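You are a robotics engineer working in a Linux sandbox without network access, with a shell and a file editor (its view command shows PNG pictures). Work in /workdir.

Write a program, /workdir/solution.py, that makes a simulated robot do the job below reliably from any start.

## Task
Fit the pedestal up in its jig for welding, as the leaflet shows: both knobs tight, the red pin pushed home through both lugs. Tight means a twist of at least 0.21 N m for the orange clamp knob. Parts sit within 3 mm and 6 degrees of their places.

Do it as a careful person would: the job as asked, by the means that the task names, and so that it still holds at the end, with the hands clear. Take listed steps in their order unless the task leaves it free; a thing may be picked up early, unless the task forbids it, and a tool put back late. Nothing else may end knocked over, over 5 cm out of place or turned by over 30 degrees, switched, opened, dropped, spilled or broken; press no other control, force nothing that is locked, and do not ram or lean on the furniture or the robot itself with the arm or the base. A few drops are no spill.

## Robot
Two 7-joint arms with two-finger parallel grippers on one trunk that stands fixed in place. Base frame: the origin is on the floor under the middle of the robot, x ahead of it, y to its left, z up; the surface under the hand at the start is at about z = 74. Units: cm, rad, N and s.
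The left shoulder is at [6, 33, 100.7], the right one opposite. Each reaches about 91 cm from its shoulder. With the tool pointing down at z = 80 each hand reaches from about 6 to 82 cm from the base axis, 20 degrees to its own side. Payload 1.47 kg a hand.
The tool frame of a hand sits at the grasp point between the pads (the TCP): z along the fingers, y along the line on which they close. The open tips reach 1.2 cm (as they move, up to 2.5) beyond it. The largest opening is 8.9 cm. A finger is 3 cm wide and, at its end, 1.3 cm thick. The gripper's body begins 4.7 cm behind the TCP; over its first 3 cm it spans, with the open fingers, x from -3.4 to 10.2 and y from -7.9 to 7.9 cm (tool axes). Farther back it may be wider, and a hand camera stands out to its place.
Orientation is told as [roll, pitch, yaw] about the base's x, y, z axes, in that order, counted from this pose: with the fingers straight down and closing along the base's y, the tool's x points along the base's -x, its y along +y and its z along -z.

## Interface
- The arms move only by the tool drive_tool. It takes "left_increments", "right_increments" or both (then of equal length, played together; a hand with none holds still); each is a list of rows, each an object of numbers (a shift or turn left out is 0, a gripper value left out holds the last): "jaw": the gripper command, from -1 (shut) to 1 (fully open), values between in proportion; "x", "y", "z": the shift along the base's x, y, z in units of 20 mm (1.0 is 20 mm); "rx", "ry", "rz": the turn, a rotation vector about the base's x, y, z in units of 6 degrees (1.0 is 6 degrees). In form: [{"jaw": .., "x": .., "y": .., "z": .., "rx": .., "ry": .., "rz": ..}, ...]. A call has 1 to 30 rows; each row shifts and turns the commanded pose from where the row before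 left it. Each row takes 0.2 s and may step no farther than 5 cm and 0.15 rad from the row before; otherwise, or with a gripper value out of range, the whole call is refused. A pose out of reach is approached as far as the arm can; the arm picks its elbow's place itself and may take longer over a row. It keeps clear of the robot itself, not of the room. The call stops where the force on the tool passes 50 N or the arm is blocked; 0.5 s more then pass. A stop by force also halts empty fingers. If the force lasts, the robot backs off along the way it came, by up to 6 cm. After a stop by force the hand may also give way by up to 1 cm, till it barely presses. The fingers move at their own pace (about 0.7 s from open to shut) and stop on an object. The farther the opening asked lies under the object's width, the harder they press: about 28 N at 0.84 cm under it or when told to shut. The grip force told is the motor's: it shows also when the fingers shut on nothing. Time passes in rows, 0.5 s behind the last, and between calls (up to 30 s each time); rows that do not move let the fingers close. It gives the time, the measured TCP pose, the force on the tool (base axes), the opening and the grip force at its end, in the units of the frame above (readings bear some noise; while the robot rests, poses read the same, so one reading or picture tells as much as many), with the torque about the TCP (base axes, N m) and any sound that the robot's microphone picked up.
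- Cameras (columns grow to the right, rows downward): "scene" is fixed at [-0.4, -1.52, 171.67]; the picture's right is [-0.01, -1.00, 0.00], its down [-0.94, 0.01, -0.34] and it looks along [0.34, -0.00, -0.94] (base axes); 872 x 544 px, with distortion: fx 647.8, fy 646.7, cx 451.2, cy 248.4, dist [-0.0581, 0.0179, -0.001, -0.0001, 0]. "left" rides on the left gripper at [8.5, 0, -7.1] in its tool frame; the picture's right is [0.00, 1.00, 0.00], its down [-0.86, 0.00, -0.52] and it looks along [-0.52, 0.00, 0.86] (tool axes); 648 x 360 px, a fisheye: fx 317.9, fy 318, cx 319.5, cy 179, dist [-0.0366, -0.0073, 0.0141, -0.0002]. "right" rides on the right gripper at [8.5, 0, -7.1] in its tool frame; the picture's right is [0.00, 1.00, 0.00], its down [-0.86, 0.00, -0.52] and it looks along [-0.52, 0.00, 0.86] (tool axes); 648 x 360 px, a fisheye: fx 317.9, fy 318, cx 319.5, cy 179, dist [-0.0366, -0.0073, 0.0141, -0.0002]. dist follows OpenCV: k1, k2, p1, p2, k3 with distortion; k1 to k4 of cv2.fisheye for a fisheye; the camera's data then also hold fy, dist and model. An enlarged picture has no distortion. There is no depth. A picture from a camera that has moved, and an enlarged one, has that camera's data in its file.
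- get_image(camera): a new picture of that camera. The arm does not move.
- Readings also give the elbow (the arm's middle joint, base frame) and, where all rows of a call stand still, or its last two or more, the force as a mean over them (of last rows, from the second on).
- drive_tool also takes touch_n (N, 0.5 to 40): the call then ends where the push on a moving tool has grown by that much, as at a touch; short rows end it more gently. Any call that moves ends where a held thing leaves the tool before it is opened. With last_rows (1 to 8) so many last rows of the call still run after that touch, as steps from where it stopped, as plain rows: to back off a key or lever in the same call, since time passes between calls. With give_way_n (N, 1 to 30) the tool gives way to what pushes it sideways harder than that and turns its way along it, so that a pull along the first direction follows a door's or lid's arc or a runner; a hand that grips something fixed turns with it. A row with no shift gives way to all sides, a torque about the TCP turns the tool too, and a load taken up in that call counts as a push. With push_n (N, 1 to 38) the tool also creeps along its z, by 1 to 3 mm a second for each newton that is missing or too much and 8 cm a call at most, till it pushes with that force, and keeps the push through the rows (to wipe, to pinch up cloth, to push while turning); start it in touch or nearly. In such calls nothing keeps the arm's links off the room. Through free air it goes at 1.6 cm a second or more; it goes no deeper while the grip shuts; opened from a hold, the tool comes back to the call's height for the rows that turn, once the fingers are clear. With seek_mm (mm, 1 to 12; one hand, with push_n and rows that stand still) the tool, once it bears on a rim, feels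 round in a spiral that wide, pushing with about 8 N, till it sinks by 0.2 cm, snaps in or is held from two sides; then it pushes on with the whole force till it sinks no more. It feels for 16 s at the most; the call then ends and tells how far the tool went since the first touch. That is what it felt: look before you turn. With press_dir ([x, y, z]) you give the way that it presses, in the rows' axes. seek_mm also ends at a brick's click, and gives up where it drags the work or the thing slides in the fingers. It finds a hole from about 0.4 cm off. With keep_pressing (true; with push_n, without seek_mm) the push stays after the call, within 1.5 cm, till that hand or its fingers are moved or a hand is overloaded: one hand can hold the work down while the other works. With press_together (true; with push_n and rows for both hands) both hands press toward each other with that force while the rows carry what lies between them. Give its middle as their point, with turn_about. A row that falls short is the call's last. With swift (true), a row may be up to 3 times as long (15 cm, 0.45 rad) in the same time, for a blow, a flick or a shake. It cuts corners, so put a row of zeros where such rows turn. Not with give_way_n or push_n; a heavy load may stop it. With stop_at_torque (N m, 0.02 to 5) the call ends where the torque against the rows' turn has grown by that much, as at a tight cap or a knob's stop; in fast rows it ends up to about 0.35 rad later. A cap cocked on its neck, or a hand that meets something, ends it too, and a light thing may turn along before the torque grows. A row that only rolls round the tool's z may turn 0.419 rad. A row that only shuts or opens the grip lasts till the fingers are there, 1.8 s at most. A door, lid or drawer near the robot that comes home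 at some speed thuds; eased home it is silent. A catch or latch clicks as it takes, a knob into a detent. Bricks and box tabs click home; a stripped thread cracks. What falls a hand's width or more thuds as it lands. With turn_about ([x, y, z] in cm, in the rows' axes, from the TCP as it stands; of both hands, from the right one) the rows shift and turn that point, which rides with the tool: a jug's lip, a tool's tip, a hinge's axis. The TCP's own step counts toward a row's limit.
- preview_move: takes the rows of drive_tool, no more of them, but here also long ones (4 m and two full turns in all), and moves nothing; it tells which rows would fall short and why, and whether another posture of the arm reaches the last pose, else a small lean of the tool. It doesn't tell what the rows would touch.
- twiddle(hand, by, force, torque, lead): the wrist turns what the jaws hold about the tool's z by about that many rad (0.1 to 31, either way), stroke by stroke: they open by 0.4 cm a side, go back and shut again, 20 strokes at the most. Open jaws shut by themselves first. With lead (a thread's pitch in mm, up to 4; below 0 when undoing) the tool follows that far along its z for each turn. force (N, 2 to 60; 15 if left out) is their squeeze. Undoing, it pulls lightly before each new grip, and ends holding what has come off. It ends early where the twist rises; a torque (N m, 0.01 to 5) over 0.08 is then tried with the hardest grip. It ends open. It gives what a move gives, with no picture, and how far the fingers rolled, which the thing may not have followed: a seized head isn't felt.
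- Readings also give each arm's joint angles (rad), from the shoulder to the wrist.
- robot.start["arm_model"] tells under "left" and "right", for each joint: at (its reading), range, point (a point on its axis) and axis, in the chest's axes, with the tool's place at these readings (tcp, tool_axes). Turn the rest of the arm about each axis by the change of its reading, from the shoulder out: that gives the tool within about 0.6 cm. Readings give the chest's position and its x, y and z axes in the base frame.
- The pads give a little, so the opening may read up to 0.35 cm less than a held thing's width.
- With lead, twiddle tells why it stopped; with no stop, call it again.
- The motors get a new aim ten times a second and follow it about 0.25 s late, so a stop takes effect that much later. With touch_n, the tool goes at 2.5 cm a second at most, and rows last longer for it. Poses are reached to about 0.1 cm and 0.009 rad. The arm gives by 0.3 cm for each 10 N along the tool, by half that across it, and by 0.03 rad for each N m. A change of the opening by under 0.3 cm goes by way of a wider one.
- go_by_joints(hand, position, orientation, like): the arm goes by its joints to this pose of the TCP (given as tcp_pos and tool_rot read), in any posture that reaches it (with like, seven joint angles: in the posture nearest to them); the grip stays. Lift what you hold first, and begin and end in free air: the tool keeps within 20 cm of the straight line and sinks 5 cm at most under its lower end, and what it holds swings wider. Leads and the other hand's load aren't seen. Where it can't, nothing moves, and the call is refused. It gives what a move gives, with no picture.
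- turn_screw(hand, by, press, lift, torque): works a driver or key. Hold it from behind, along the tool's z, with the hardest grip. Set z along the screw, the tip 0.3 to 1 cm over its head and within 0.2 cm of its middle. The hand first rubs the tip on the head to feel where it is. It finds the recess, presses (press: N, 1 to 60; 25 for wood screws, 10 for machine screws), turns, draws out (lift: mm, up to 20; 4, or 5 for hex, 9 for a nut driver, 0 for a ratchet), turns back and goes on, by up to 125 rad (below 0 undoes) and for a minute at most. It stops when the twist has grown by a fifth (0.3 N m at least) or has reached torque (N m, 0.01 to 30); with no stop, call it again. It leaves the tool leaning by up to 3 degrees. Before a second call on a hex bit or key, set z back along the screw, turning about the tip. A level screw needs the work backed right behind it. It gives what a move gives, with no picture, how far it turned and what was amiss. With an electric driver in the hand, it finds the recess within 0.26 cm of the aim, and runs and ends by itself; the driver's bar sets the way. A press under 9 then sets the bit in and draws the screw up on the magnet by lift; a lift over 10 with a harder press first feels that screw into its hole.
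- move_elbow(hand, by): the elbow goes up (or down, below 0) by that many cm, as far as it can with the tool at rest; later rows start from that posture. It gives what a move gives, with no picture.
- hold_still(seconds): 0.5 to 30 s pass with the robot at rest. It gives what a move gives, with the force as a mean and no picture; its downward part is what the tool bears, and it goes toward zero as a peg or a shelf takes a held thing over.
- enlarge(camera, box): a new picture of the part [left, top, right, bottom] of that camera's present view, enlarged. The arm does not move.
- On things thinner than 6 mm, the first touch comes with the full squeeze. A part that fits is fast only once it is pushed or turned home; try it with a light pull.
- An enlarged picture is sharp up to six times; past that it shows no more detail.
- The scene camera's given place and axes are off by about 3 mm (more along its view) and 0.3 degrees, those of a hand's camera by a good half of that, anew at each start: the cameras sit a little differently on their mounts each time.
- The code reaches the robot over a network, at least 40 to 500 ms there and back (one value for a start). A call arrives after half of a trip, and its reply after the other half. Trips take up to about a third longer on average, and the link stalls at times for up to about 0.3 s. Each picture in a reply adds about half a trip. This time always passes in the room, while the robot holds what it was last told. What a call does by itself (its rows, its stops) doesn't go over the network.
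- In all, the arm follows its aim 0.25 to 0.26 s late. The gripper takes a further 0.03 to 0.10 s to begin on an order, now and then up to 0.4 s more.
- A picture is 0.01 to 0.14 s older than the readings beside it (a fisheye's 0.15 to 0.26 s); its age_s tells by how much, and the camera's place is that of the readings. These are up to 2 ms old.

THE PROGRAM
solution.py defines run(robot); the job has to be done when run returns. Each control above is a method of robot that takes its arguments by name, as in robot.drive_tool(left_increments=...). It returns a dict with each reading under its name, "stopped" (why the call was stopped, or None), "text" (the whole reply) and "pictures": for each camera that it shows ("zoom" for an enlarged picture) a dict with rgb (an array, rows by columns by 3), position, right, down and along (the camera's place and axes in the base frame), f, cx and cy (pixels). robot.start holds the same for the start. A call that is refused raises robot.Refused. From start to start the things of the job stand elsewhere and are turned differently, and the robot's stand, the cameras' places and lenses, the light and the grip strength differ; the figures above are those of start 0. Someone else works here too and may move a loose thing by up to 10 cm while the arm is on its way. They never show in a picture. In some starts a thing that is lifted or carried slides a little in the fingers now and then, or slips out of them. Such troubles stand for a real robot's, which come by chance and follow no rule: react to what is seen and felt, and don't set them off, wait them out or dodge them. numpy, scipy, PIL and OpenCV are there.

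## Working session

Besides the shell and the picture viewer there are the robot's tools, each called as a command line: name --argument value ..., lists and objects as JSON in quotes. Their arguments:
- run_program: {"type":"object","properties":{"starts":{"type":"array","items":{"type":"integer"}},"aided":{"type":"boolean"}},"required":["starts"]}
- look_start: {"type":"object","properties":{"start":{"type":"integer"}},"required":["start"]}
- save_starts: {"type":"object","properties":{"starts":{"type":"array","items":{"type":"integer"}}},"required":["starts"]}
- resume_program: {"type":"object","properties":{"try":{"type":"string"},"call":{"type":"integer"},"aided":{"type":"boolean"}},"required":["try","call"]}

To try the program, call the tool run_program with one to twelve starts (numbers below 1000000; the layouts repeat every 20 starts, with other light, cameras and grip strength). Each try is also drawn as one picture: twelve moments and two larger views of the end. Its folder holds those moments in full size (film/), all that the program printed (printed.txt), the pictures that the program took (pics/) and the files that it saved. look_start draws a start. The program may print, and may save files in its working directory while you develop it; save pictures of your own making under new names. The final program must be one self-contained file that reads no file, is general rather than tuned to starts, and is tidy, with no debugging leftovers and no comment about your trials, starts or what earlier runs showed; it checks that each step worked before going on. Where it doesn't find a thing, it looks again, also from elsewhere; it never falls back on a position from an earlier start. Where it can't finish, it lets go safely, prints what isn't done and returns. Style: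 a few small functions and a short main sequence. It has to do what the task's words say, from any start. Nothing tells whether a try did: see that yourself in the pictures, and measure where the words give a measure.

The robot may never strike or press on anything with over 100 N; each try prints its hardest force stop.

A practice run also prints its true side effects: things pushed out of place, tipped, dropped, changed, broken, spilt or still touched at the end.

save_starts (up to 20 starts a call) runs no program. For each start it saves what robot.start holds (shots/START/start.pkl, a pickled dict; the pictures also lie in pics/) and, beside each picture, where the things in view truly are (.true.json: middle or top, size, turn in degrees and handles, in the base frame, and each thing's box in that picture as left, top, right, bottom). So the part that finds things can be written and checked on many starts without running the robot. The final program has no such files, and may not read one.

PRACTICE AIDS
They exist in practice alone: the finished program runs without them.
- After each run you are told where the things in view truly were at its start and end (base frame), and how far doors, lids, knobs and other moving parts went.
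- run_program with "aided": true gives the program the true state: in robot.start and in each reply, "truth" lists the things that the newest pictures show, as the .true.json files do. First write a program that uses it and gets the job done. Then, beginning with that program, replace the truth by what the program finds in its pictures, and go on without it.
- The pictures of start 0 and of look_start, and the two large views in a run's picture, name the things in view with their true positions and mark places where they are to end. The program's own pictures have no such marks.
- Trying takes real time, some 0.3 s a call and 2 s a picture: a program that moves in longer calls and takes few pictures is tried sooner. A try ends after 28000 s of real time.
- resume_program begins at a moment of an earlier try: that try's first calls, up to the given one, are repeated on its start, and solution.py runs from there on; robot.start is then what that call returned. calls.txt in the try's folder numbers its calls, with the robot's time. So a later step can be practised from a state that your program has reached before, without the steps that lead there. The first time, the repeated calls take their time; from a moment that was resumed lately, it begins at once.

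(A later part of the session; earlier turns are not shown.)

```bash
cd /workdir && cat src/20_vision.py src/30_arm.py
```

```text
# ---------------------------------------------------------------- fitting shapes to pictures

def camera_pose(picture):
    return frame(picture["position"], np.array([picture[k] for k in ("right", "down", "along")]).T)


class View:
    """An undistorted picture. mount is the camera's correction, shared by all its pictures."""

    def __init__(self, picture, mount, screens=()):
        self.rgb, self.mount, self.screens = picture["rgb"], mount, list(screens)
        self.given = camera_pose(picture)
        self.focal, self.centre = picture["f"], np.array([picture["cx"], picture["cy"]])
        image = cv2.GaussianBlur(np.log(self.rgb.astype(np.float32) + 30), (0, 0), 0.7)
        gx, gy = (cv2.Scharr(image, cv2.CV_32F, *order, scale=1 / 32) for order in ((1, 0), (0, 1)))
        self.gradient = np.dstack([(gx * gx - gy * gy).mean(2), (2 * gx * gy).mean(2)])

    def pose(self):
        return self.given @ self.mount

    def eye(self):
        return self.pose()[:3, 3]

    def project(self, points):
        local = transform(inverse(self.pose()), points)
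        depth = np.maximum(local[..., 2], 0.1)
        return local[..., :2] / depth[..., None] * self.focal + self.centre, depth

    def ray(self, pixels):
        flat = (np.asarray(pixels) - self.centre) / self.focal
        return unit(np.concatenate([flat, np.ones_like(flat[..., :1])], -1) @ self.pose()[:3, :3].T)

    def on_level(self, pixels, z):
        rays = self.ray(pixels)
        return self.eye() + rays * (z - self.eye()[2]) / np.minimum(rays[..., 2:], -0.05)

    def from_above(self, point, radius, scale):
        """The picture as this eye would see it looking straight down, with scale pixels to the cm at the point."""
        eye, size = self.eye(), round(2 * radius * scale)
        centre = size / 2 + scale * (eye - point)[:2] * (1, -1)
        columns, rows = np.meshgrid(*(np.arange(size) - centre[:, None]) / scale)
        pixels = self.project(np.dstack([eye[0] + columns, eye[1] - rows, np.full_like(rows, point[2])]))[0]
        rgb = cv2.remap(self.rgb, pixels.astype(np.float32), None, cv2.INTER_LINEAR)
        return View(dict(rgb=rgb, position=eye, right=X, down=-Y, along=-Z, f=scale * (eye - point)[2],
                         cx=centre[0], cy=centre[1]), np.eye(4))

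    def colours(self):
        """A mask for each colour, judged against the wood of the table to take out the camera's cast."""
        red, green, blue = np.log(cv2.blur(self.rgb.astype(np.float32), (3, 3)) + 8).transpose(2, 0, 1)
        warmth, lit = red - blue, red > 3.5
        warmth += 0.42 - np.median(np.r_[warmth[lit & (warmth > 0.22) & (warmth < 0.7)], [0.42] * 1000])
        return {"steel": lit & (warmth < 0.04), "pale": lit & (warmth < 0.24), "wood": lit & (abs(warmth - 0.48) < 0.21),
                "orange": (warmth > 0.9) & (red - green < 0.66 * warmth),
                "red": (warmth > 0.6) & (red - green > 0.66 * warmth)}

    def contains(self, pixels, border=3):
        return ((pixels > border) & (pixels < np.array(self.rgb.shape[1::-1]) - 1 - border)).all(-1)

    def contour(self, pose, edges):
        """The edge points in this picture: place, pixel, depth and normal in the picture."""
        points = transform(pose, edges[:, :3])
        pixels, depth = self.project(points)
        along = self.project(points + 0.01 * edges[:, 3:6] @ pose[:3, :3].T)[0] - pixels
        used = self.contains(pixels) & (np.linalg.norm(along, axis=1) > 0.002 * self.focal / depth)
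        return points[used], pixels[used], depth[used], unit(along[used])[:, ::-1] * (1, -1)

    def planes(self, pixels, normals):
        """The normals of the planes through the eye and these edges of the picture."""
        return np.c_[normals, -((pixels - self.centre) * normals).sum(1) / self.focal] @ self.pose()[:3, :3].T

    def peaks(self, pixels, normals, steps):
        """Looks for edges at these steps along each normal: their weight and strength at all but the outer steps,
        and by what share of a step each is off."""
        places = pixels[:, None] + normals[:, None] * steps[..., None]
        field = cv2.remap(self.gradient, places.astype(np.float32), None, cv2.INTER_LINEAR)
        nx, ny = normals.T[..., None]
        strength = np.sqrt(np.maximum(field[..., 0] * (nx * nx - ny * ny) + field[..., 1] * 2 * nx * ny, 0))
        before, here, after = strength[:, :-2], strength[:, 1:-1], strength[:, 2:]
        weight = ((here > before) & (here >= after)) * here ** 2 / (here ** 2 + FAINT_EDGE ** 2)
        return weight, here, (after - before) / (2 * np.abs(2 * here - before - after) + 1e-9)

    def match(self, pose, edges, reach):
        """For each edge point: its place, the normal of the plane through eye and edge, the gap (cm) to the
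        likeliest edge in the picture, that edge's weight, and the size of a pixel there."""
        points, pixels, depth, normals = self.contour(pose, edges)
        if not len(points):
            return points, points, depth, depth, depth
        size = depth / self.focal
        spread = np.hypot(reach / size, 0.7)
        step = max(0.5, np.median(spread) / 25)
        steps = np.arange(-1, 1.001, 1 / math.ceil(2.5 * spread.max() / step)) * 2.5 * spread.max()
        weight, strength, off = self.peaks(pixels, normals, steps[None])
        likelihood = weight * strength ** 0.25 * np.exp(-0.5 * (steps[1:-1] / spread[:, None]) ** 2)
        best = np.arange(len(points)), np.argmax(likelihood, 1)
        gap = steps[1:-1][best[1]] + (steps[1] - steps[0]) * np.clip(off[best], -0.5, 0.5)
        return points, self.planes(pixels, normals), gap * size, weight[best], size


FAINT_EDGE, TRIBES, SWARM = 0.015, 6, 500
ANY_POSE = (3, 3, 3, 0.4, 0.4, 0.4)


def sliding(pose):
    """The freedom of a thing that rests level."""
    vertical = np.abs(pose[2, :3]) > 0.7
    return np.r_[np.where(vertical, 0.005, 3), np.where(vertical, 0.2, 1e-4)]


def narrowing(reach):
    return [max(reach * 0.7 ** k, 0.03) for k in range(3 + math.ceil(math.log(0.03 / reach, 0.7)))]


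def sights(thing, views, screens):
    """Each view with the thing's edges that it shows."""
    return [(view, thing.outline(view.eye(), view.screens + list(screens))) for view in views]


def leverage(pose, points, planes):
    """How far a step of the pose moves each point across its plane."""
    normals = planes @ pose[:3, :3]
    return np.c_[normals, np.cross(transform(inverse(pose), points), normals)]


def edge_equations(pose, view, edges, reach):
    """Weighted linear equations for the thing's and for the camera's step, and the gaps that they should close."""
    points, planes, gaps, weight, size = view.match(pose, edges, reach)
    weight = np.sqrt(weight / (1 + (gaps / np.hypot(0.7 * reach, 0.4 * size)) ** 2) ** 2) / np.hypot(0.1, 2 * size)
    of_thing, of_camera = (leverage(moved, points, planes) * weight[:, None] for moved in (pose, view.pose()))
    return of_thing, -of_camera, gaps * weight


def snap(pose, seen, reach, expected, freedom):
    """The nearest pose that lies on the pictures' edges, held to the expected one with these standard deviations."""
    prior = np.diag(1 / np.asarray(freedom, float))
    for scale in narrowing(reach):
        rows, _, gaps = map(np.concatenate, zip(*[edge_equations(pose, *sight, scale) for sight in seen]))
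        rows, gaps = np.vstack([rows, prior]), np.r_[gaps, prior @ offset(pose, expected)]
        pose = pose @ twist(np.linalg.solve(rows.T @ rows, rows.T @ gaps))
    return pose


def agreement(pose, seen):
    """The share of the edges in sight that the pictures confirm."""
    _, _, gaps, weight, size = map(np.concatenate, zip(*[view.match(pose, edges, 0.03) for view, edges in seen]))
    return (weight * np.exp(-0.5 * (gaps / np.hypot(0.04, 0.7 * size)) ** 2)).sum() / max(len(gaps), 40)


def support(thing, views, screens=()):
    return agreement(thing.pose, sights(thing, views, screens))


def swarm(thing, seen, scatter):
    """Likely poses of the thing: random steps from its pose are bred toward the pictures' edges, seen ever sharper."""
    pivot, gaps, levers, weights = thing.pose @ frame(thing.shape.middle), np.arange(-2.5, 2.51, 0.025), [], []
    for view, edges in seen:
        points, pixels, depth, normals = view.contour(thing.pose, edges[::len(edges) * len(seen) // 250 + 1])
        if len(points):
            levers.append(leverage(pivot, points, view.planes(pixels, normals)) / 0.025)
            weights.append(view.peaks(pixels, normals, gaps * view.focal / depth[:, None])[0])
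    if not levers:
        return [thing.pose]
    levers, weights = np.vstack(levers).astype(np.float32), np.vstack(weights).astype(np.float32)
    random, starts = np.random.default_rng(0), np.arange(len(weights)) * weights.shape[1]
    steps = random.normal(size=(TRIBES, SWARM, 6)) * scatter * 0.7 + random.normal(size=(TRIBES, 1, 6)) * scatter * 0.5
    for blur in np.geomspace(max(scatter[:3].max() / 3, 0.08), 0.04, 14):
        kernel = np.exp(-0.5 * (gaps[70:-70] / blur) ** 2)[None]
        blurred = np.minimum(cv2.filter2D(weights, -1, kernel), 1).ravel()
        cells = np.clip((steps.astype(np.float32) @ levers.T + len(gaps) / 2 - 0.5).astype(int), 0, len(gaps) - 3)
        ranks = np.argsort(-blurred[cells + starts].mean(-1))[:, :SWARM // 10]
        best = np.take_along_axis(steps, ranks[..., None], 1)
        mixes = random.normal(size=(TRIBES, SWARM, SWARM // 10)) / math.sqrt(SWARM // 10)
        steps = np.tile(best, (1, 10, 1)) + 0.6 * mixes @ (best - best.mean(1, keepdims=True))
        steps[:, :SWARM // 10] = best
    return [pivot @ twist(step) @ frame(-thing.shape.middle) for step in best[:, 0]]


def fit(thing, views, reach, freedom=ANY_POSE, screens=()):
    """Moves the thing onto the edges that lie within about reach. Returns its support."""
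    expected, sizes = thing.pose, (thing.shape.high - thing.shape.low) ** 2
    scatter = np.minimum(reach * np.r_[1, 1, 1, 2 / np.sqrt(sizes.sum() - sizes)], freedom)
    for share in (1, 0.6):
        seen = sights(thing, views, screens)
        poses = [snap(pose, seen, 0.07, expected, freedom) for pose in [thing.pose] + swarm(thing, seen, share * scatter)]
        thing.pose = max(poses, key=lambda pose: agreement(pose, seen))
    return support(thing, views, screens)


def calibrate(thing, views, mounts, screens):
    """Refines the cameras' mounts together with the pose of a thing that stands on the table."""
    deviations = np.concatenate([sliding(thing.pose)] + [[0.2] * 3 + [0.004] * 3] * len(mounts))
    seen = sights(thing, views, screens)
    for scale in narrowing(0.25) + [0.03] * 3:
        matrix = np.diag(1 / deviations ** 2)
        vector = matrix @ np.concatenate([np.zeros(6)] + [offset(mount, np.eye(4)) for mount in mounts])
        for view, edges in seen:
            of_thing, of_camera, gaps = edge_equations(thing.pose, view, edges, scale)
            rows = np.hstack([of_thing] + [of_camera * (mount is view.mount) for mount in mounts])
            matrix, vector = matrix + rows.T @ rows, vector + rows.T @ gaps
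        for pose, step in zip([thing.pose] + mounts, np.linalg.solve(matrix, vector).reshape(-1, 6)):
            pose[:] = pose @ twist(step)

# ---------------------------------------------------------------- the arms

OPEN = 8.9
BENT = np.array([0, 0, 0, QUARTER, 0, 0, 0])
# Balls that cover the right arm's links in the posture BENT: joints before it, place from the shoulder, radius.
LINKS = np.array([(2, 0, 0, 0, 6.2), (2, -1, 5.5, 3, 5.8), (2, -2, 5.5, 12, 5.8), (2, -1, 0, 14, 6), (3, 0, 0, 21, 5.5),
                  (3, 5.3, 1.5, 29.3, 5.5), (4, 5.3, -6.3, 29.3, 5.2), (4, 10, -6.3, 34, 5.2), (4, 15, -5, 37, 5.5),
                  (4, 16, 0, 37, 5.2), (5, 23, 0, 37, 5), (5, 28, -3, 37, 5), (5, 34, -5, 37, 5), (5, 39.5, -5, 37, 5),
                  (6, 39.5, 1, 37, 5), (6, 39.5, 0, 44.6, 5.2)])


def tip_reach(width):
    """How far the fingertips stand beyond the TCP at this opening."""
    return float(np.interp(width, (0, 2, 4, 5.8, 7, OPEN), (2.46, 2.54, 2.40, 2.15, 1.89, 1.22)))


@functools.lru_cache(None)
def gripper(width):
    """The gripper's shape in the tool frame, points on it, and the room that each point needs."""
    tip, inner = tip_reach(width), width / 2
    steps = [(0.7, 0.3, 0), (1.05, 0.75, 0.3), (1.35, 4.0, 0.75), (2.8, tip + 4.7, 4.0)]
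    fingers = [block((-1.6, min(s * inner, s * (inner + thick)), tip - top),
                     (1.6, max(s * inner, s * (inner + thick)), tip - bottom))
               for thick, top, bottom in steps for s in BOTH]
    body = [block((-2.2, -7.9, -12), (2.2, 7.9, -4.7)), block((-3.4, -4, -12), (3.4, 4, -4.7)),
            block((-6, -4.5, -24), (6, 4.5, -10)), block((6, -1.8, -13), (10.6, 1.8, -5.3))]
    fine, coarse = np.vstack([surface(p, 0.6) for p in fingers]), np.vstack([surface(p, 2.0) for p in body])
    return Shape(*fingers, *body), np.vstack([fine, coarse]), np.r_[[0.05] * len(fine), [1.0] * len(coarse)]


def line(start, goal, step):
    """Poses from start to goal, at most step apart."""
    way = offset(start, goal)
    count = max(1, math.ceil(max(np.linalg.norm(way[:3]) / step, np.linalg.norm(way[3:]) / min(0.12, step / 12))))
    return [start @ twist(way * k / count) for k in range(1, count + 1)]


class Arm:
    """An arm with its gripper and camera. All arms share one dict of the latest readings.

    The tool lands with some scatter about its command; aim is the pose about which it lands at present.
    """

    def __init__(self, robot, readings, hand):
        self.robot, self.readings, self.hand = robot, readings, hand
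        self.side = 1 if hand == "left" else -1
        model, chest = readings["arm_model"][hand], frame(readings["chest position"], np.array(readings["chest axes"]).T)
        self.zero, (self.lowest, self.highest) = np.array(model["at"]), np.array(model["range"]).T
        self.pivots, self.axes = transform(chest, model["point"]), unit(np.array(model["axis"]) @ chest[:3, :3].T)
        self.zero_pose = chest @ frame(model["tcp"], np.array(model["tool_axes"]).T)
        self.rests = np.linalg.inv(self.chain(BENT))[LINKS[:, 0].astype(int) - 1]
        self.lens = readings["pictures"][hand]
        self.camera, self.mount = inverse(self.pose) @ camera_pose(self.lens), np.eye(4)
        self.aim, self.load, self.grip, self.origin = self.pose, None, None, None

    @property
    def pose(self):
        return tool_pose(self.readings[self.hand + "_tcp_pos"], self.readings[self.hand + "_tool_rot"])

    @property
    def width(self):
        return self.readings[self.hand + "_width"]

    @property
    def joints(self):
        return np.array(self.readings[self.hand + "_joint angles"])

    def body(self):
        return Thing("gripper", self.pose, gripper(round(self.width, 1))[0])

    def chain(self, joints):
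        """For each link, the motion that takes it from the model's posture to these angles."""
        turns = [rotation(axis * angle) for axis, angle in zip(self.axes, joints - self.zero)]
        motions = [frame(pivot - turned @ pivot, turned) for pivot, turned in zip(self.pivots, turns)]
        return np.array(list(itertools.accumulate(motions, np.matmul)))

    def tool_at(self, joints):
        return self.chain(joints)[-1] @ self.zero_pose

    def links(self, joints):
        """The middles of the balls that cover the links."""
        places = np.c_[self.pivots[0] + LINKS[:, 1:4] * (1, -self.side, 1), np.ones(len(LINKS))]
        return (self.chain(joints)[LINKS[:, 0].astype(int) - 1] @ self.rests @ places[..., None])[:, :3, 0]

    def touches(self, points, room):
        gaps = np.linalg.norm(points[:, None] - self.links(self.joints), axis=-1) - LINKS[:, 4]
        return (gaps.min(1) < room).any() or self.body().touches(points, room)

    def solve(self, pose, seed):
        """Joint angles near the seed, with its third one kept, that reach the pose within their ranges; or None."""
        joints, free = np.array(seed, float), [0, 1, 3, 4, 5, 6]
        for _ in range(25):
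            motions = self.chain(joints)
            tool, axes = motions[-1] @ self.zero_pose, (motions[:, :3, :3] @ self.axes[..., None])[..., 0]
            error = np.r_[(pose - tool)[:3, 3] / 30, rotation_vector(pose[:3, :3] @ tool[:3, :3].T)]
            if np.linalg.norm(error) < 0.003:
                joints[6] = math.remainder(joints[6], 2 * math.pi)
                return joints if (joints > self.lowest).all() and (joints < self.highest).all() else None
            pivots = (motions[:, :3, :3] @ self.pivots[..., None])[..., 0] + motions[:, :3, 3]
            jacobian = np.c_[np.cross(axes, tool[:3, 3] - pivots) / 30, axes].T[:, free]
            step = jacobian.T @ np.linalg.solve(jacobian @ jacobian.T + 0.001 * np.eye(6), error)
            joints[free] += step * min(1, 0.7 / np.abs(step).max())
        return None

    def call(self, control, **arguments):
        reply = getattr(self.robot, control)(**arguments)
        self.readings.update(reply)
        return reply

    def settle(self, goal, stopped):
        """Brings the aim up to date after a move, and checks that the load is still there."""
        if stopped:
            way = unit((goal - self.aim)[:3, 3])
            self.aim = frame(way * (way @ (self.pose - self.aim)[:3, 3])) @ self.aim
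        else:
            self.aim = goal @ twist(0.35 * offset(goal, self.pose))
        note("drive", self.hand, offset(self.aim, self.pose), stopped and stopped[:90], self.readings.get("sound") or "")
        if mismatch(self.aim, self.pose) > 0.6:
            self.aim = self.pose
        self.check_load()
        return stopped

    def swing(self, goal, joints):
        """Goes to the goal by the joints. Returns why the arm was stopped, or None."""
        reply = self.call("go_by_joints", hand=self.hand, position=goal[:3, 3].tolist(),
                          orientation=tool_angles(goal), like=joints.tolist())
        return self.settle(goal, reply["stopped"])

    def drive(self, poses, **options):
        """Drives through the poses. Returns why the arm was stopped, or None."""
        steps = [np.r_[(b - a)[:3, 3] / 2, rotation_vector(b[:3, :3] @ a[:3, :3].T) / math.radians(6)]
                 for a, b in zip([self.aim] + poses, poses)]
        rows, stopped = [dict(zip(("x", "y", "z", "rx", "ry", "rz"), step.tolist())) for step in steps], None
        while rows and not stopped:
            stopped = self.call("drive_tool", **{self.hand + "_increments": rows[:30]}, **options)["stopped"]
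            rows = rows[30:]
        return self.settle(poses[-1], stopped)

    def move(self, goal, step=2.0, **options):
        return self.drive(line(self.aim, goal, step), **options)

    def set_opening(self, width):
        self.call("drive_tool", **{self.hand + "_increments": [{"jaw": min(2 * width / OPEN - 1, 1.0)}]})

    def mean_force(self):
        return np.array(self.call("hold_still", seconds=1.0)[self.hand + "_mean force"])

    def check_load(self):
        if self.load:
            self.load.pose = self.pose @ inverse(self.grip.pose)
            if self.width < max(self.grip.width - 0.6, self.grip.width / 2):
                part, self.load = self.load, None
                raise Lost(part, f"the {part.kind} slipped out of the fingers")

    def look(self, point, radius, screens=()):
        """An enlarged picture of what lies within radius of the point."""
        self.call("hold_still", seconds=0.5)
        self.check_load()
        local = transform(inverse(self.pose @ self.camera), point)
        middle = unit(local[:2]) * angle_between(local, Z) * self.lens["f"] + (self.lens["cx"], self.lens["cy"])
        half = max(math.atan(radius / np.linalg.norm(local)) * self.lens["f"], 54)
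        box = np.clip([middle - half, middle + half], 0, self.lens["rgb"].shape[1::-1]).astype(int)
        if (box[1] - box[0]).min() < 20:
            raise Trouble("the place to look at is outside the picture")
        picture = self.call("enlarge", camera=self.hand, box=box.ravel().tolist())["pictures"]["zoom"]
        return View(picture, self.mount, screens)
```

```bash
cd /workdir && cat src/40_cell.py src/50_search.py
```

```text
# ---------------------------------------------------------------- moving about the cell

SWIVELS = (0, 0.35, -0.35, 0.7, -0.7)


def wall(y):
    return Thing("wall", shift(y=y), Shape(block((-100, -50, 0), (200, 0, 200))))


class Cell:
    """The arms and all that is known to be on the table. corner is the table's front right corner, once seen."""

    def __init__(self, robot):
        readings = dict(robot.start)
        self.arms = [Arm(robot, readings, hand) for hand in ("right", "left")]
        self.things, self.jig = [], None
        self.corner = self.arms[0].pivots[0, :2] - (0, 14)

    def other(self, arm):
        return self.arms[arm is self.arms[0]]

    def fitted(self):
        return [thing for thing in self.things if thing.place is not None]

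    def loose(self, kind):
        return [thing for thing in self.things if thing.kind == kind and thing.place is None]

    def is_clear(self, points, room, ignore=None):
        return (points[:, 2] - room > TABLE_Z).all() and \
            not any(thing.touches(points, room) for thing in self.things if thing is not ignore)

    def hand_is_clear(self, pose, width, ignore=None, least=0.0):
        _, points, room = gripper(round(width, 1))
        return self.is_clear(transform(pose, points), np.maximum(room, least), ignore)

    def postures(self, arm, pose):
        """Joint angles that reach the pose at ease with the links clear of the room, the highest elbow first."""
        joints = np.array([0, 0, 0, 1.9, 0, 1.2, 0])
        for swivel in SWIVELS:
            joints = arm.solve(pose, np.r_[joints[:2], swivel, joints[3:]])
            if joints is None:
                return
            at_ease = np.minimum(joints - arm.lowest, arm.highest - joints).min() > 0.2 and joints[3] > 0.55
            if at_ease and self.is_clear(arm.links(joints), LINKS[:, 4] + 1.5):
                yield joints

    def posture(self, arm, pose):
        return next(self.postures(arm, pose), None)

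    def look(self, arm, point, radius):
        view = arm.look(point, radius)
        view.screens = [each.body() for each in self.arms]
        return view


def passes(cell, arm, pose):
    """Whether the hand and its load have room at this pose on their way."""
    if arm.load:
        points = transform(pose @ inverse(arm.grip.pose), arm.load.shape.edges[::2, :3])
        if not cell.is_clear(points, 1.0, arm.load):
            return False
    return cell.hand_is_clear(pose, arm.width, arm.load, 1.0)


def arm_passes(cell, arm, joints, apart=2.5):
    """Whether the links keep clear of the room, and the arm with its hand clear of the other arm."""
    links, hand = arm.links(joints), transform(arm.tool_at(joints), gripper(round(arm.width, 1))[1][::3])
    room = apart + np.r_[LINKS[:, 4], np.zeros(len(hand))]
    return cell.is_clear(links, LINKS[:, 4] + 0.5) and not cell.other(arm).touches(np.vstack([links, hand]), room)


def sweep(arm, first, last):
    """The postures on the way from first to last, so close that the hand moves about 1.5 cm between them."""
    length = mismatch(arm.tool_at(first), arm.tool_at(last)) + 10 * np.abs(last - first).max()
    return np.linspace(first, last, 2 + int(length / 2))[1:]


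def route(cell, arm, goal):
    """The lowest free way straight up, across by the joints and straight down to the goal, or None.

    It is given by the two poses at the top and the joint angles for the second one.
    """
    heights = min(arm.aim[2, 3], goal[2, 3]) + np.array([0, 1.5, 3, 5, 7, 10, 14, 20, 28])
    arrivals = [joints for joints in cell.postures(arm, goal) if arm_passes(cell, arm, joints, 4.5)]
    for arrival, height in itertools.product(arrivals, heights):
        start, end = (shift(z=max(height - pose[2, 3], 0)) @ pose for pose in (arm.aim, goal))
        first, last = arm.solve(start, arm.joints), arm.solve(end, arrival)
        if first is not None and last is not None:
            across = sweep(arm, first, last)
            if all(arm_passes(cell, arm, joints) for joints in across[::-2]) \
                    and all(passes(cell, arm, arm.tool_at(joints)) for joints in [first, *across]):
                return start, end, last
    return None


def try_travel(cell, arm, goal, other_busy=False):
    """Takes the tool to the goal, after parking the other arm if that is in the way. False if there is no way."""
    other, way = cell.other(arm), route(cell, arm, goal)
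    if not way and not (other_busy or other.load) and mismatch(other.pose, parking(cell, other)) > 1:
        park(cell, other)
        way = route(cell, arm, goal)
    if not way:
        note("no route", arm.hand, goal[:3, 3])
        return False
    start, end, joints = way
    try:
        stopped = (mismatch(arm.aim, start) > 0.1 and arm.move(start)) or arm.swing(end, joints) \
            or (mismatch(end, goal) > 0.1 and arm.move(goal))
    except arm.robot.Refused:
        note("refused", arm.hand, goal[:3, 3], joints)
        return False
    note("travel", arm.hand, goal[:3, 3], arm.joints, round(end[2, 3], 1))
    if stopped or mismatch(arm.pose, goal) > 1:
        note(arm.readings["text"])
        raise Trouble(f"the {arm.hand} arm did not arrive")
    return True


def travel(cell, arm, goal):
    if not try_travel(cell, arm, goal):
        raise Trouble(f"the {arm.hand} arm finds no free way")


def parking(cell, arm):
    return tool_pose((42, 38 if arm.hand == "left" else cell.corner[1] + 14, 114), (0, 0, math.pi))


def park(cell, arm):
    return try_travel(cell, arm, parking(cell, arm), other_busy=True)


def viewpoint(arm, point, heading, slant, distance):
    """The tool pose from which the camera sees the point along this heading, slant from the vertical."""
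    off_axis = np.clip(slant, 0.25, 0.5)
    target = arm.camera[:3, 3] + distance * np.array([-math.sin(off_axis), 0, math.cos(off_axis)])
    return tool_pose(point, (0, off_axis - slant, heading)) @ frame(-target)


def go_to_view(cell, arm, point, heading, slant, distance, other_busy=False):
    """Goes to the free viewpoint whose heading is nearest to the one asked for."""
    for change in sorted(np.arange(-3.0, 3.1, 0.25), key=abs):
        pose = viewpoint(arm, point, heading + change, slant, distance)
        if cell.posture(arm, pose) is not None and passes(cell, arm, pose) \
                and (mismatch(arm.pose, pose) < 1 or try_travel(cell, arm, pose, other_busy)):
            return
    raise Trouble(f"the {arm.hand} camera has no view of the place")


def go_and_look(cell, arm, point, radius, heading, slant=0.5, distance=26.0):
    go_to_view(cell, arm, point, heading, slant, distance)
    return cell.look(arm, point, radius)


# ---------------------------------------------------------------- finding things

CHART_RADIUS, CHART_SCALE, PATCH, DIRECTIONS = 32, 4, 32, 12
COLOURS = {"jig": "pale", "rack": "pale", "tray": "pale", "knob": "orange", "pin": "red"}
TWO_FOLD = ("jig", "foot plate", "top plate")
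ATTITUDES = {"foot plate": UPRIGHT, "top plate": UPRIGHT, "knob": UPRIGHT + LYING + [DOWN], "pin": LYING,
             **{kind: UPRIGHT + [STANDING] for kind in ("web", "rib", "lug")}}
RACK_SLOTS = [*[("web", shift(x, 0, BASE_Z + TAB) @ STANDING) for x in (4.65, 16.65)],
              *[("rib", shift(x, 0, BASE_Z) @ ACROSS) for x in (-4.85, -9.85)],
              *[("lug", shift(x, 0, BASE_Z + TAB) @ ACROSS) for x in (-15.35, -20.35)]]
FOUND = 0.45


class Chart:
    """A picture as seen from above, with maps of its colours and of its edges in each direction."""

    def __init__(self, cell, view):
        self.view = view
        middle = view.on_level(np.array(view.rgb.shape[1::-1]) / 2, TABLE_Z)
        self.above, fine = (view.from_above(middle, CHART_RADIUS, k * CHART_SCALE) for k in (1, 2))
        power, angle = cv2.cartToPolar(*cv2.split(fine.gradient))
        weight = power / (power + (2 * FAINT_EDGE) ** 2)
        edges = [cv2.dilate(weight * (np.cos(angle - 2 * math.pi * k / DIRECTIONS) > 0.8), np.ones((3, 3)))[::2, ::2]
                 for k in range(DIRECTIONS)]
        self.edges = [cv2.GaussianBlur(edge, (0, 0), 0.7) - cv2.blur(edge, (13, 13)) for edge in edges]
        places = self.above.on_level(np.dstack(np.indices(edges[0].shape)[::-1]), TABLE_Z + 3)
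        on_table = (places[..., :2] > cell.corner - 2).all(-1)
        self.colours = {name: mask & on_table for name, mask in self.above.colours().items()}

    def guesses(self, kind, poses):
        """For each patch that has the thing's colour, the best match of these poses moved level: (score, pose)."""
        shape, colour = SHAPES[kind], self.colours[COLOURS.get(kind, "steel")]
        layers = np.pad(np.array(self.edges + [colour], np.float32), [(0, 0)] + [(PATCH // 2, PATCH // 2)] * 2)
        windows = np.lib.stride_tricks.sliding_window_view(layers, (PATCH, PATCH), (1, 2))
        body, eye = shape.core(0.75), self.above.eye()
        for row, column in itertools.product(range(0, len(colour), PATCH), repeat=2):
            if colour[row:row + PATCH, column:column + PATCH].sum() < 20:
                continue
            centre, best = np.array([column, row]) + PATCH // 2, (0, None)
            for pose in poses:
                pose = frame(self.above.on_level(centre, pose[2, 3]) - pose[:3, 3]) @ pose
                edges = shape.facing(transform(inverse(pose), eye))
                edges, points = edges[::len(edges) // 100 + 1], transform(pose, body)
                _, pixels, _, normals = self.above.contour(pose, edges)
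                layer = np.round(np.arctan2(*normals.T[::-1]) * DIRECTIONS / math.pi).astype(int) % DIRECTIONS
                inner = np.clip(self.above.project(points)[0], 0, len(colour) - 1)
                scores = windows[(layer, *np.round(pixels).astype(int).T[::-1])].sum(0) / len(edges) \
                    * (0.2 + windows[(DIRECTIONS, *np.round(inner).astype(int).T[::-1])].mean(0))
                if scores.max() > best[0]:
                    pixel = np.array(np.unravel_index(scores.argmax(), scores.shape)[::-1]) + (column, row)
                    best = scores.max(), frame(self.above.on_level(pixel, pose[2, 3]) - pose[:3, 3]) @ pose
            if best[0]:
                yield best


def resting(kind, attitudes=UPRIGHT, headings=None, level=TABLE_Z):
    """The poses in which a thing rests on a level, in these attitudes, turned to these headings or to any."""
    shape = SHAPES[kind]
    if headings is None:
        headings = np.arange(0, math.pi if kind in TWO_FOLD else 2 * math.pi, min(0.8 / shape.radius, 0.2))
    return [shift(z=level - transform(attitude, [shape.low, shape.high])[:, 2].min()) @ turn(Z, heading) @ attitude
            for attitude in attitudes for heading in headings]


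def colour_share(cell, thing, charts):
    """How much of what shows of the thing has its colour."""
    points, hits = transform(thing.pose, thing.shape.core(0.8, 8)), []
    for chart in charts:
        pixels = np.round(chart.above.project(points)[0]).astype(int)
        shown = chart.above.contains(pixels) & chart.view.contains(chart.view.project(points)[0])
        for screen in chart.view.screens + cell.things:
            shown &= ~screen.hides(points, chart.view.eye())
        hits += list(chart.colours[COLOURS.get(thing.kind, "steel")][tuple(pixels[shown].T[::-1])])
    return sum(hits) / max(len(hits), 10)


def quality(cell, thing, charts):
    """How well the pictures bear the thing out: by its edges and its colour, unless known things hide or fill it."""
    views = [chart.view for chart in charts]
    shown, whole = (sum(len(edges) for _, edges in sights(thing, views, screens)) for screens in (cell.things, ()))
    free = cell.is_clear(transform(thing.pose, thing.shape.core(0.5)), -0.1)
    return free * support(thing, views, cell.things) * min(colour_share(cell, thing, charts) + 0.3, 1) \
        * min(1.6 * shown / max(whole, 1), 1)


def find(cell, charts, kind, poses, fixed=False):
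    """The best match in the charts that is not a known thing, or None. A loose thing may lie on others."""
    guesses = [(score, pose, chart.view) for chart in charts for score, pose in chart.guesses(kind, poses)]
    matches = []
    for _, pose, view in sorted(guesses, key=lambda guess: -guess[0]):
        ray = view.eye() - pose[:3, 3]
        raised = (Thing(kind, frame(rise * ray / ray[2]) @ pose) for rise in np.arange(0, 0.1 if fixed else 2.6, 0.5))
        thing = next((each for each in raised if cell.is_clear(each.points()[::3], -0.24)), None)
        if thing and all(known.distance_to(thing.pose) > 1.5 for score, known in matches if score > FOUND):
            fit(thing, [chart.view for chart in charts], 0.7, sliding(pose) if fixed else ANY_POSE, cell.things)
            matches.append((quality(cell, thing, charts), thing))
        if len(matches) == 5:
            break
    score, thing = max(matches, key=lambda match: match[0], default=(0, None))
    note("find", kind, score, thing and thing.pose[:3, 3], thing and thing.pose[2, :3], np.array(sorted(round(m[0], 2) for m in matches)))
    if score < FOUND - 0.1 * fixed:
        return None
    cell.things.append(thing)
    return thing


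def look_over_table(cell, x, heading):
    right, left = cell.arms
    stations = [(left, 24, 0.2), (left, 4, 0.2), (right, -18, 0.2), (right, -42, 0.4)]
    views = [go_and_look(cell, arm, (x, y, TABLE_Z), 27, heading if slant < 0.3 else -QUARTER, slant, 46.0)
             for arm, y, slant in stations]
    keep(cell, "survey", None, views)
    return views


def search(cell, kind, near=None):
    """Looks for a loose part: round a place first, then over the whole table from two sides."""
    def pictures():
        if near is not None:
            arm = cell.arms[int(near[1] > cell.jig.pose[1, 3] + 12)]
            arm.set_opening(OPEN)
            yield [go_and_look(cell, arm, near, 17, heading, 0.35, 34.0) for heading in (-1.2, 1.2)]
        yield look_over_table(cell, 40, math.pi)
        yield look_over_table(cell, 46, 0)

    top = max(thing.points()[:, 2].max() for thing in [cell.jig] + cell.fitted())
    for views in pictures():
        charts = [Chart(cell, view) for view in views]
        keep(cell, "search", None, views)
        for level in (TABLE_Z, cell.jig.pose[2, 3] + PLATE, top - 1):
            if find(cell, charts, kind, resting(kind, ATTITUDES[kind], level=level)):
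                return cell.things[-1]
    raise Trouble(f"the {kind} is nowhere to be seen")


def table_map(cell, views):
    """A grid of places on the table's level, and where the pictures show wood and where only something unknown."""
    grid = np.dstack(np.meshgrid(np.arange(10, 80, 0.5), np.arange(-80, 65, 0.5), [TABLE_Z], indexing="ij"))
    points = grid.reshape(-1, 3)
    wood, seen = np.zeros((2, len(points)), bool)
    for view in views:
        pixels = view.project(points)[0]
        shown = view.contains(pixels)
        for thing in view.screens + cell.things:
            shown[shown] = ~thing.hides(points[shown], view.eye())
        wood[shown] |= view.colours()["wood"][tuple(pixels[shown].astype(int).T[::-1])]
        seen |= shown
    return grid, *(cv2.morphologyEx(mask.reshape(grid.shape[:2]).astype(np.uint8), cv2.MORPH_OPEN, np.ones((7, 7))) > 0
                   for mask in (wood, seen & ~wood))


def mark_table(cell, views):
    """Finds the table's front right corner. Beyond its right end there may be a wall."""
    grid, wood, _ = table_map(cell, views)
    cell.corner = np.percentile(grid[wood][:, :2], 0.3, axis=0)
    cell.things.append(wall(cell.corner[1]))


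def mark_clutter(cell, views):
    """Takes whatever else stands on the table beside the workplace for a box as high as it is wide."""
    grid, _, unknown = table_map(cell, views)
    unknown &= (grid[..., :2] > cell.corner + 2).all(-1) & (np.abs(grid[..., 1] - cell.jig.pose[1, 3]) > 38)
    count, labels = cv2.connectedComponents(unknown.astype(np.uint8))
    for label in range(1, count):
        low, high = grid[labels == label].min(0), grid[labels == label].max(0)
        height = min(1.3 * (high - low)[:2].min(), 14)
        cell.things.append(Thing("clutter", np.eye(4), Shape(block(low, high + height * Z))))
        note("clutter", low, high)


def find_leaflet(cell):
    """The leaflet is a sloping sheet behind the jig that is brighter than what lies round it."""
    behind = cell.jig.pose[:3, 3] * (1, 1, 0) + (25, 0, TABLE_Z)
    view = go_and_look(cell, cell.arms[0], behind + (7, 0, 10), 45, 0.2, 0.8, 52.0)
    brightness = np.log(cv2.blur(view.rgb[..., 2].astype(np.float32), (3, 3)) + 30)
    corners, slope = rectangle(np.linalg.norm(LEAFLET_TOP), 42), unit(np.r_[LEAFLET_TOP, 0])
    rim = np.linspace(corners, np.roll(corners, 1, 0), 14)[1:-1].reshape(-1, 2)
    outward = np.sign(rim) * np.isclose(np.abs(rim), corners[0])
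    pairs = [(rim + side * outward + (corners[0, 0], 0)) @ [slope, Z] for side in (-0.5, 0.5)]
    places = behind + np.array(list(itertools.product(spread(0.5, 30), spread(0.5, 40), [0])))
    matches = []
    for pose in (turn(Z, heading) @ STANDING for heading in spread(0.025, 16)):
        pixels = [view.project(places[:, None] + transform(pose, points))[0].astype(np.float32) for points in pairs]
        inner, outer = (cv2.remap(brightness, each, None, cv2.INTER_LINEAR, borderMode=cv2.BORDER_REPLICATE) for each in pixels)
        scores = np.clip(inner - outer, -0.2, 0.2).mean(1)
        matches.append((scores.max(), frame(places[scores.argmax()]) @ pose))
    leaflet = Thing("leaflet", max(matches, key=lambda match: match[0])[1])
    cell.things.append(leaflet)
    note("leaflet", max(m[0] for m in matches), leaflet.middle(), math.degrees(math.atan2(*leaflet.pose[1::-1, 0])) - 90)
    keep(cell, "leaflet", leaflet, [view])


def calibrate_cameras(cell):
    stations = [(-0.8, 0.9, 36), (-1.57, 0.3, 18), (-2.4, 0.3, 38), (2.2, 0.45, 18), (0.9, 0.3, 28)]
    views = [go_and_look(cell, arm, cell.jig.pose[:3, 3], 13, arm.side * heading, slant, distance)
             for arm in cell.arms for heading, slant, distance in stations]
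    fit(cell.jig, views, 0.4, sliding(cell.jig.pose), cell.things)
    calibrate(cell.jig, views, [arm.mount for arm in cell.arms], cell.things)
    note("jig", cell.jig.pose[:3, 3], support(cell.jig, views, cell.things), *[offset(np.eye(4), arm.mount) for arm in cell.arms])
    keep(cell, "jig", cell.jig, views)


def find_jig(cell):
    """Finds the jig, with its x to the left, and what may stand in the arms' way. Returns the pictures."""
    for x, heading in ((44, -QUARTER), (40, math.pi)):
        cell.things = [wall(cell.corner[1])]
        views = look_over_table(cell, x, heading)
        cell.things.clear()
        mark_table(cell, views)
        charts = [Chart(cell, view) for view in views]
        cell.jig = find(cell, charts, "jig", resting("jig"), fixed=True)
        if cell.jig:
            find_leaflet(cell)
            mark_clutter(cell, views)
            return views
    raise Trouble("the jig is nowhere to be seen")


def fill_rack(cell, rack, views):
    """Stands the parts in the rack, which way round it agrees best with the pictures."""
    options = []
    for flip in FLIPS[::2]:
        parts = [Thing(kind, rack.pose @ flip @ slot) for kind, slot in RACK_SLOTS]
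        turned = Thing("rack", rack.pose @ flip)
        fit(turned, views, 0.3, sliding(rack.pose), parts)
        parts = [Thing(kind, turned.pose @ slot) for kind, slot in RACK_SLOTS]
        options.append((sum(support(part, views, parts + [turned]) for part in parts), turned.pose, parts))
    note("rack", [option[0] for option in options])
    _, rack.pose, parts = max(options, key=lambda option: option[0])
    cell.things += parts


def find_parts(cell, views):
    """Finds the stands, which are square with the jig, and the parts. What is missed is searched for later."""
    charts = [Chart(cell, view) for view in views]
    square = math.atan2(*cell.jig.pose[1::-1, 0]) + QUARTER * np.arange(4)
    rack = find(cell, charts, "rack", resting("rack", headings=square), fixed=True)
    if rack:
        fill_rack(cell, rack, views)
    find(cell, charts, "tray", resting("tray", headings=square), fixed=True)
    for kind in ("foot plate", "top plate", "knob", "knob"):
        find(cell, charts, kind, resting(kind, headings=[0] if kind == "knob" else None))
    pin = find(cell, charts, "pin", resting("pin", LYING, level=TABLE_Z + 1.2))
    if pin and pin.middle()[2] > TABLE_Z + 1.8:
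        foot = np.r_[transform(pin.pose, -3.2 * Z)[:2], TABLE_Z]
        cell.things.append(Thing("pin rest", frame(foot) @ turn(Z, math.atan2(*-pin.pose[1::-1, 2]))))


def survey(cell):
    for arm in cell.arms[::-1]:
        park(cell, arm)
    views = find_jig(cell)
    calibrate_cameras(cell)
    find_parts(cell, views)
    keep(cell, "found", None, views)
```

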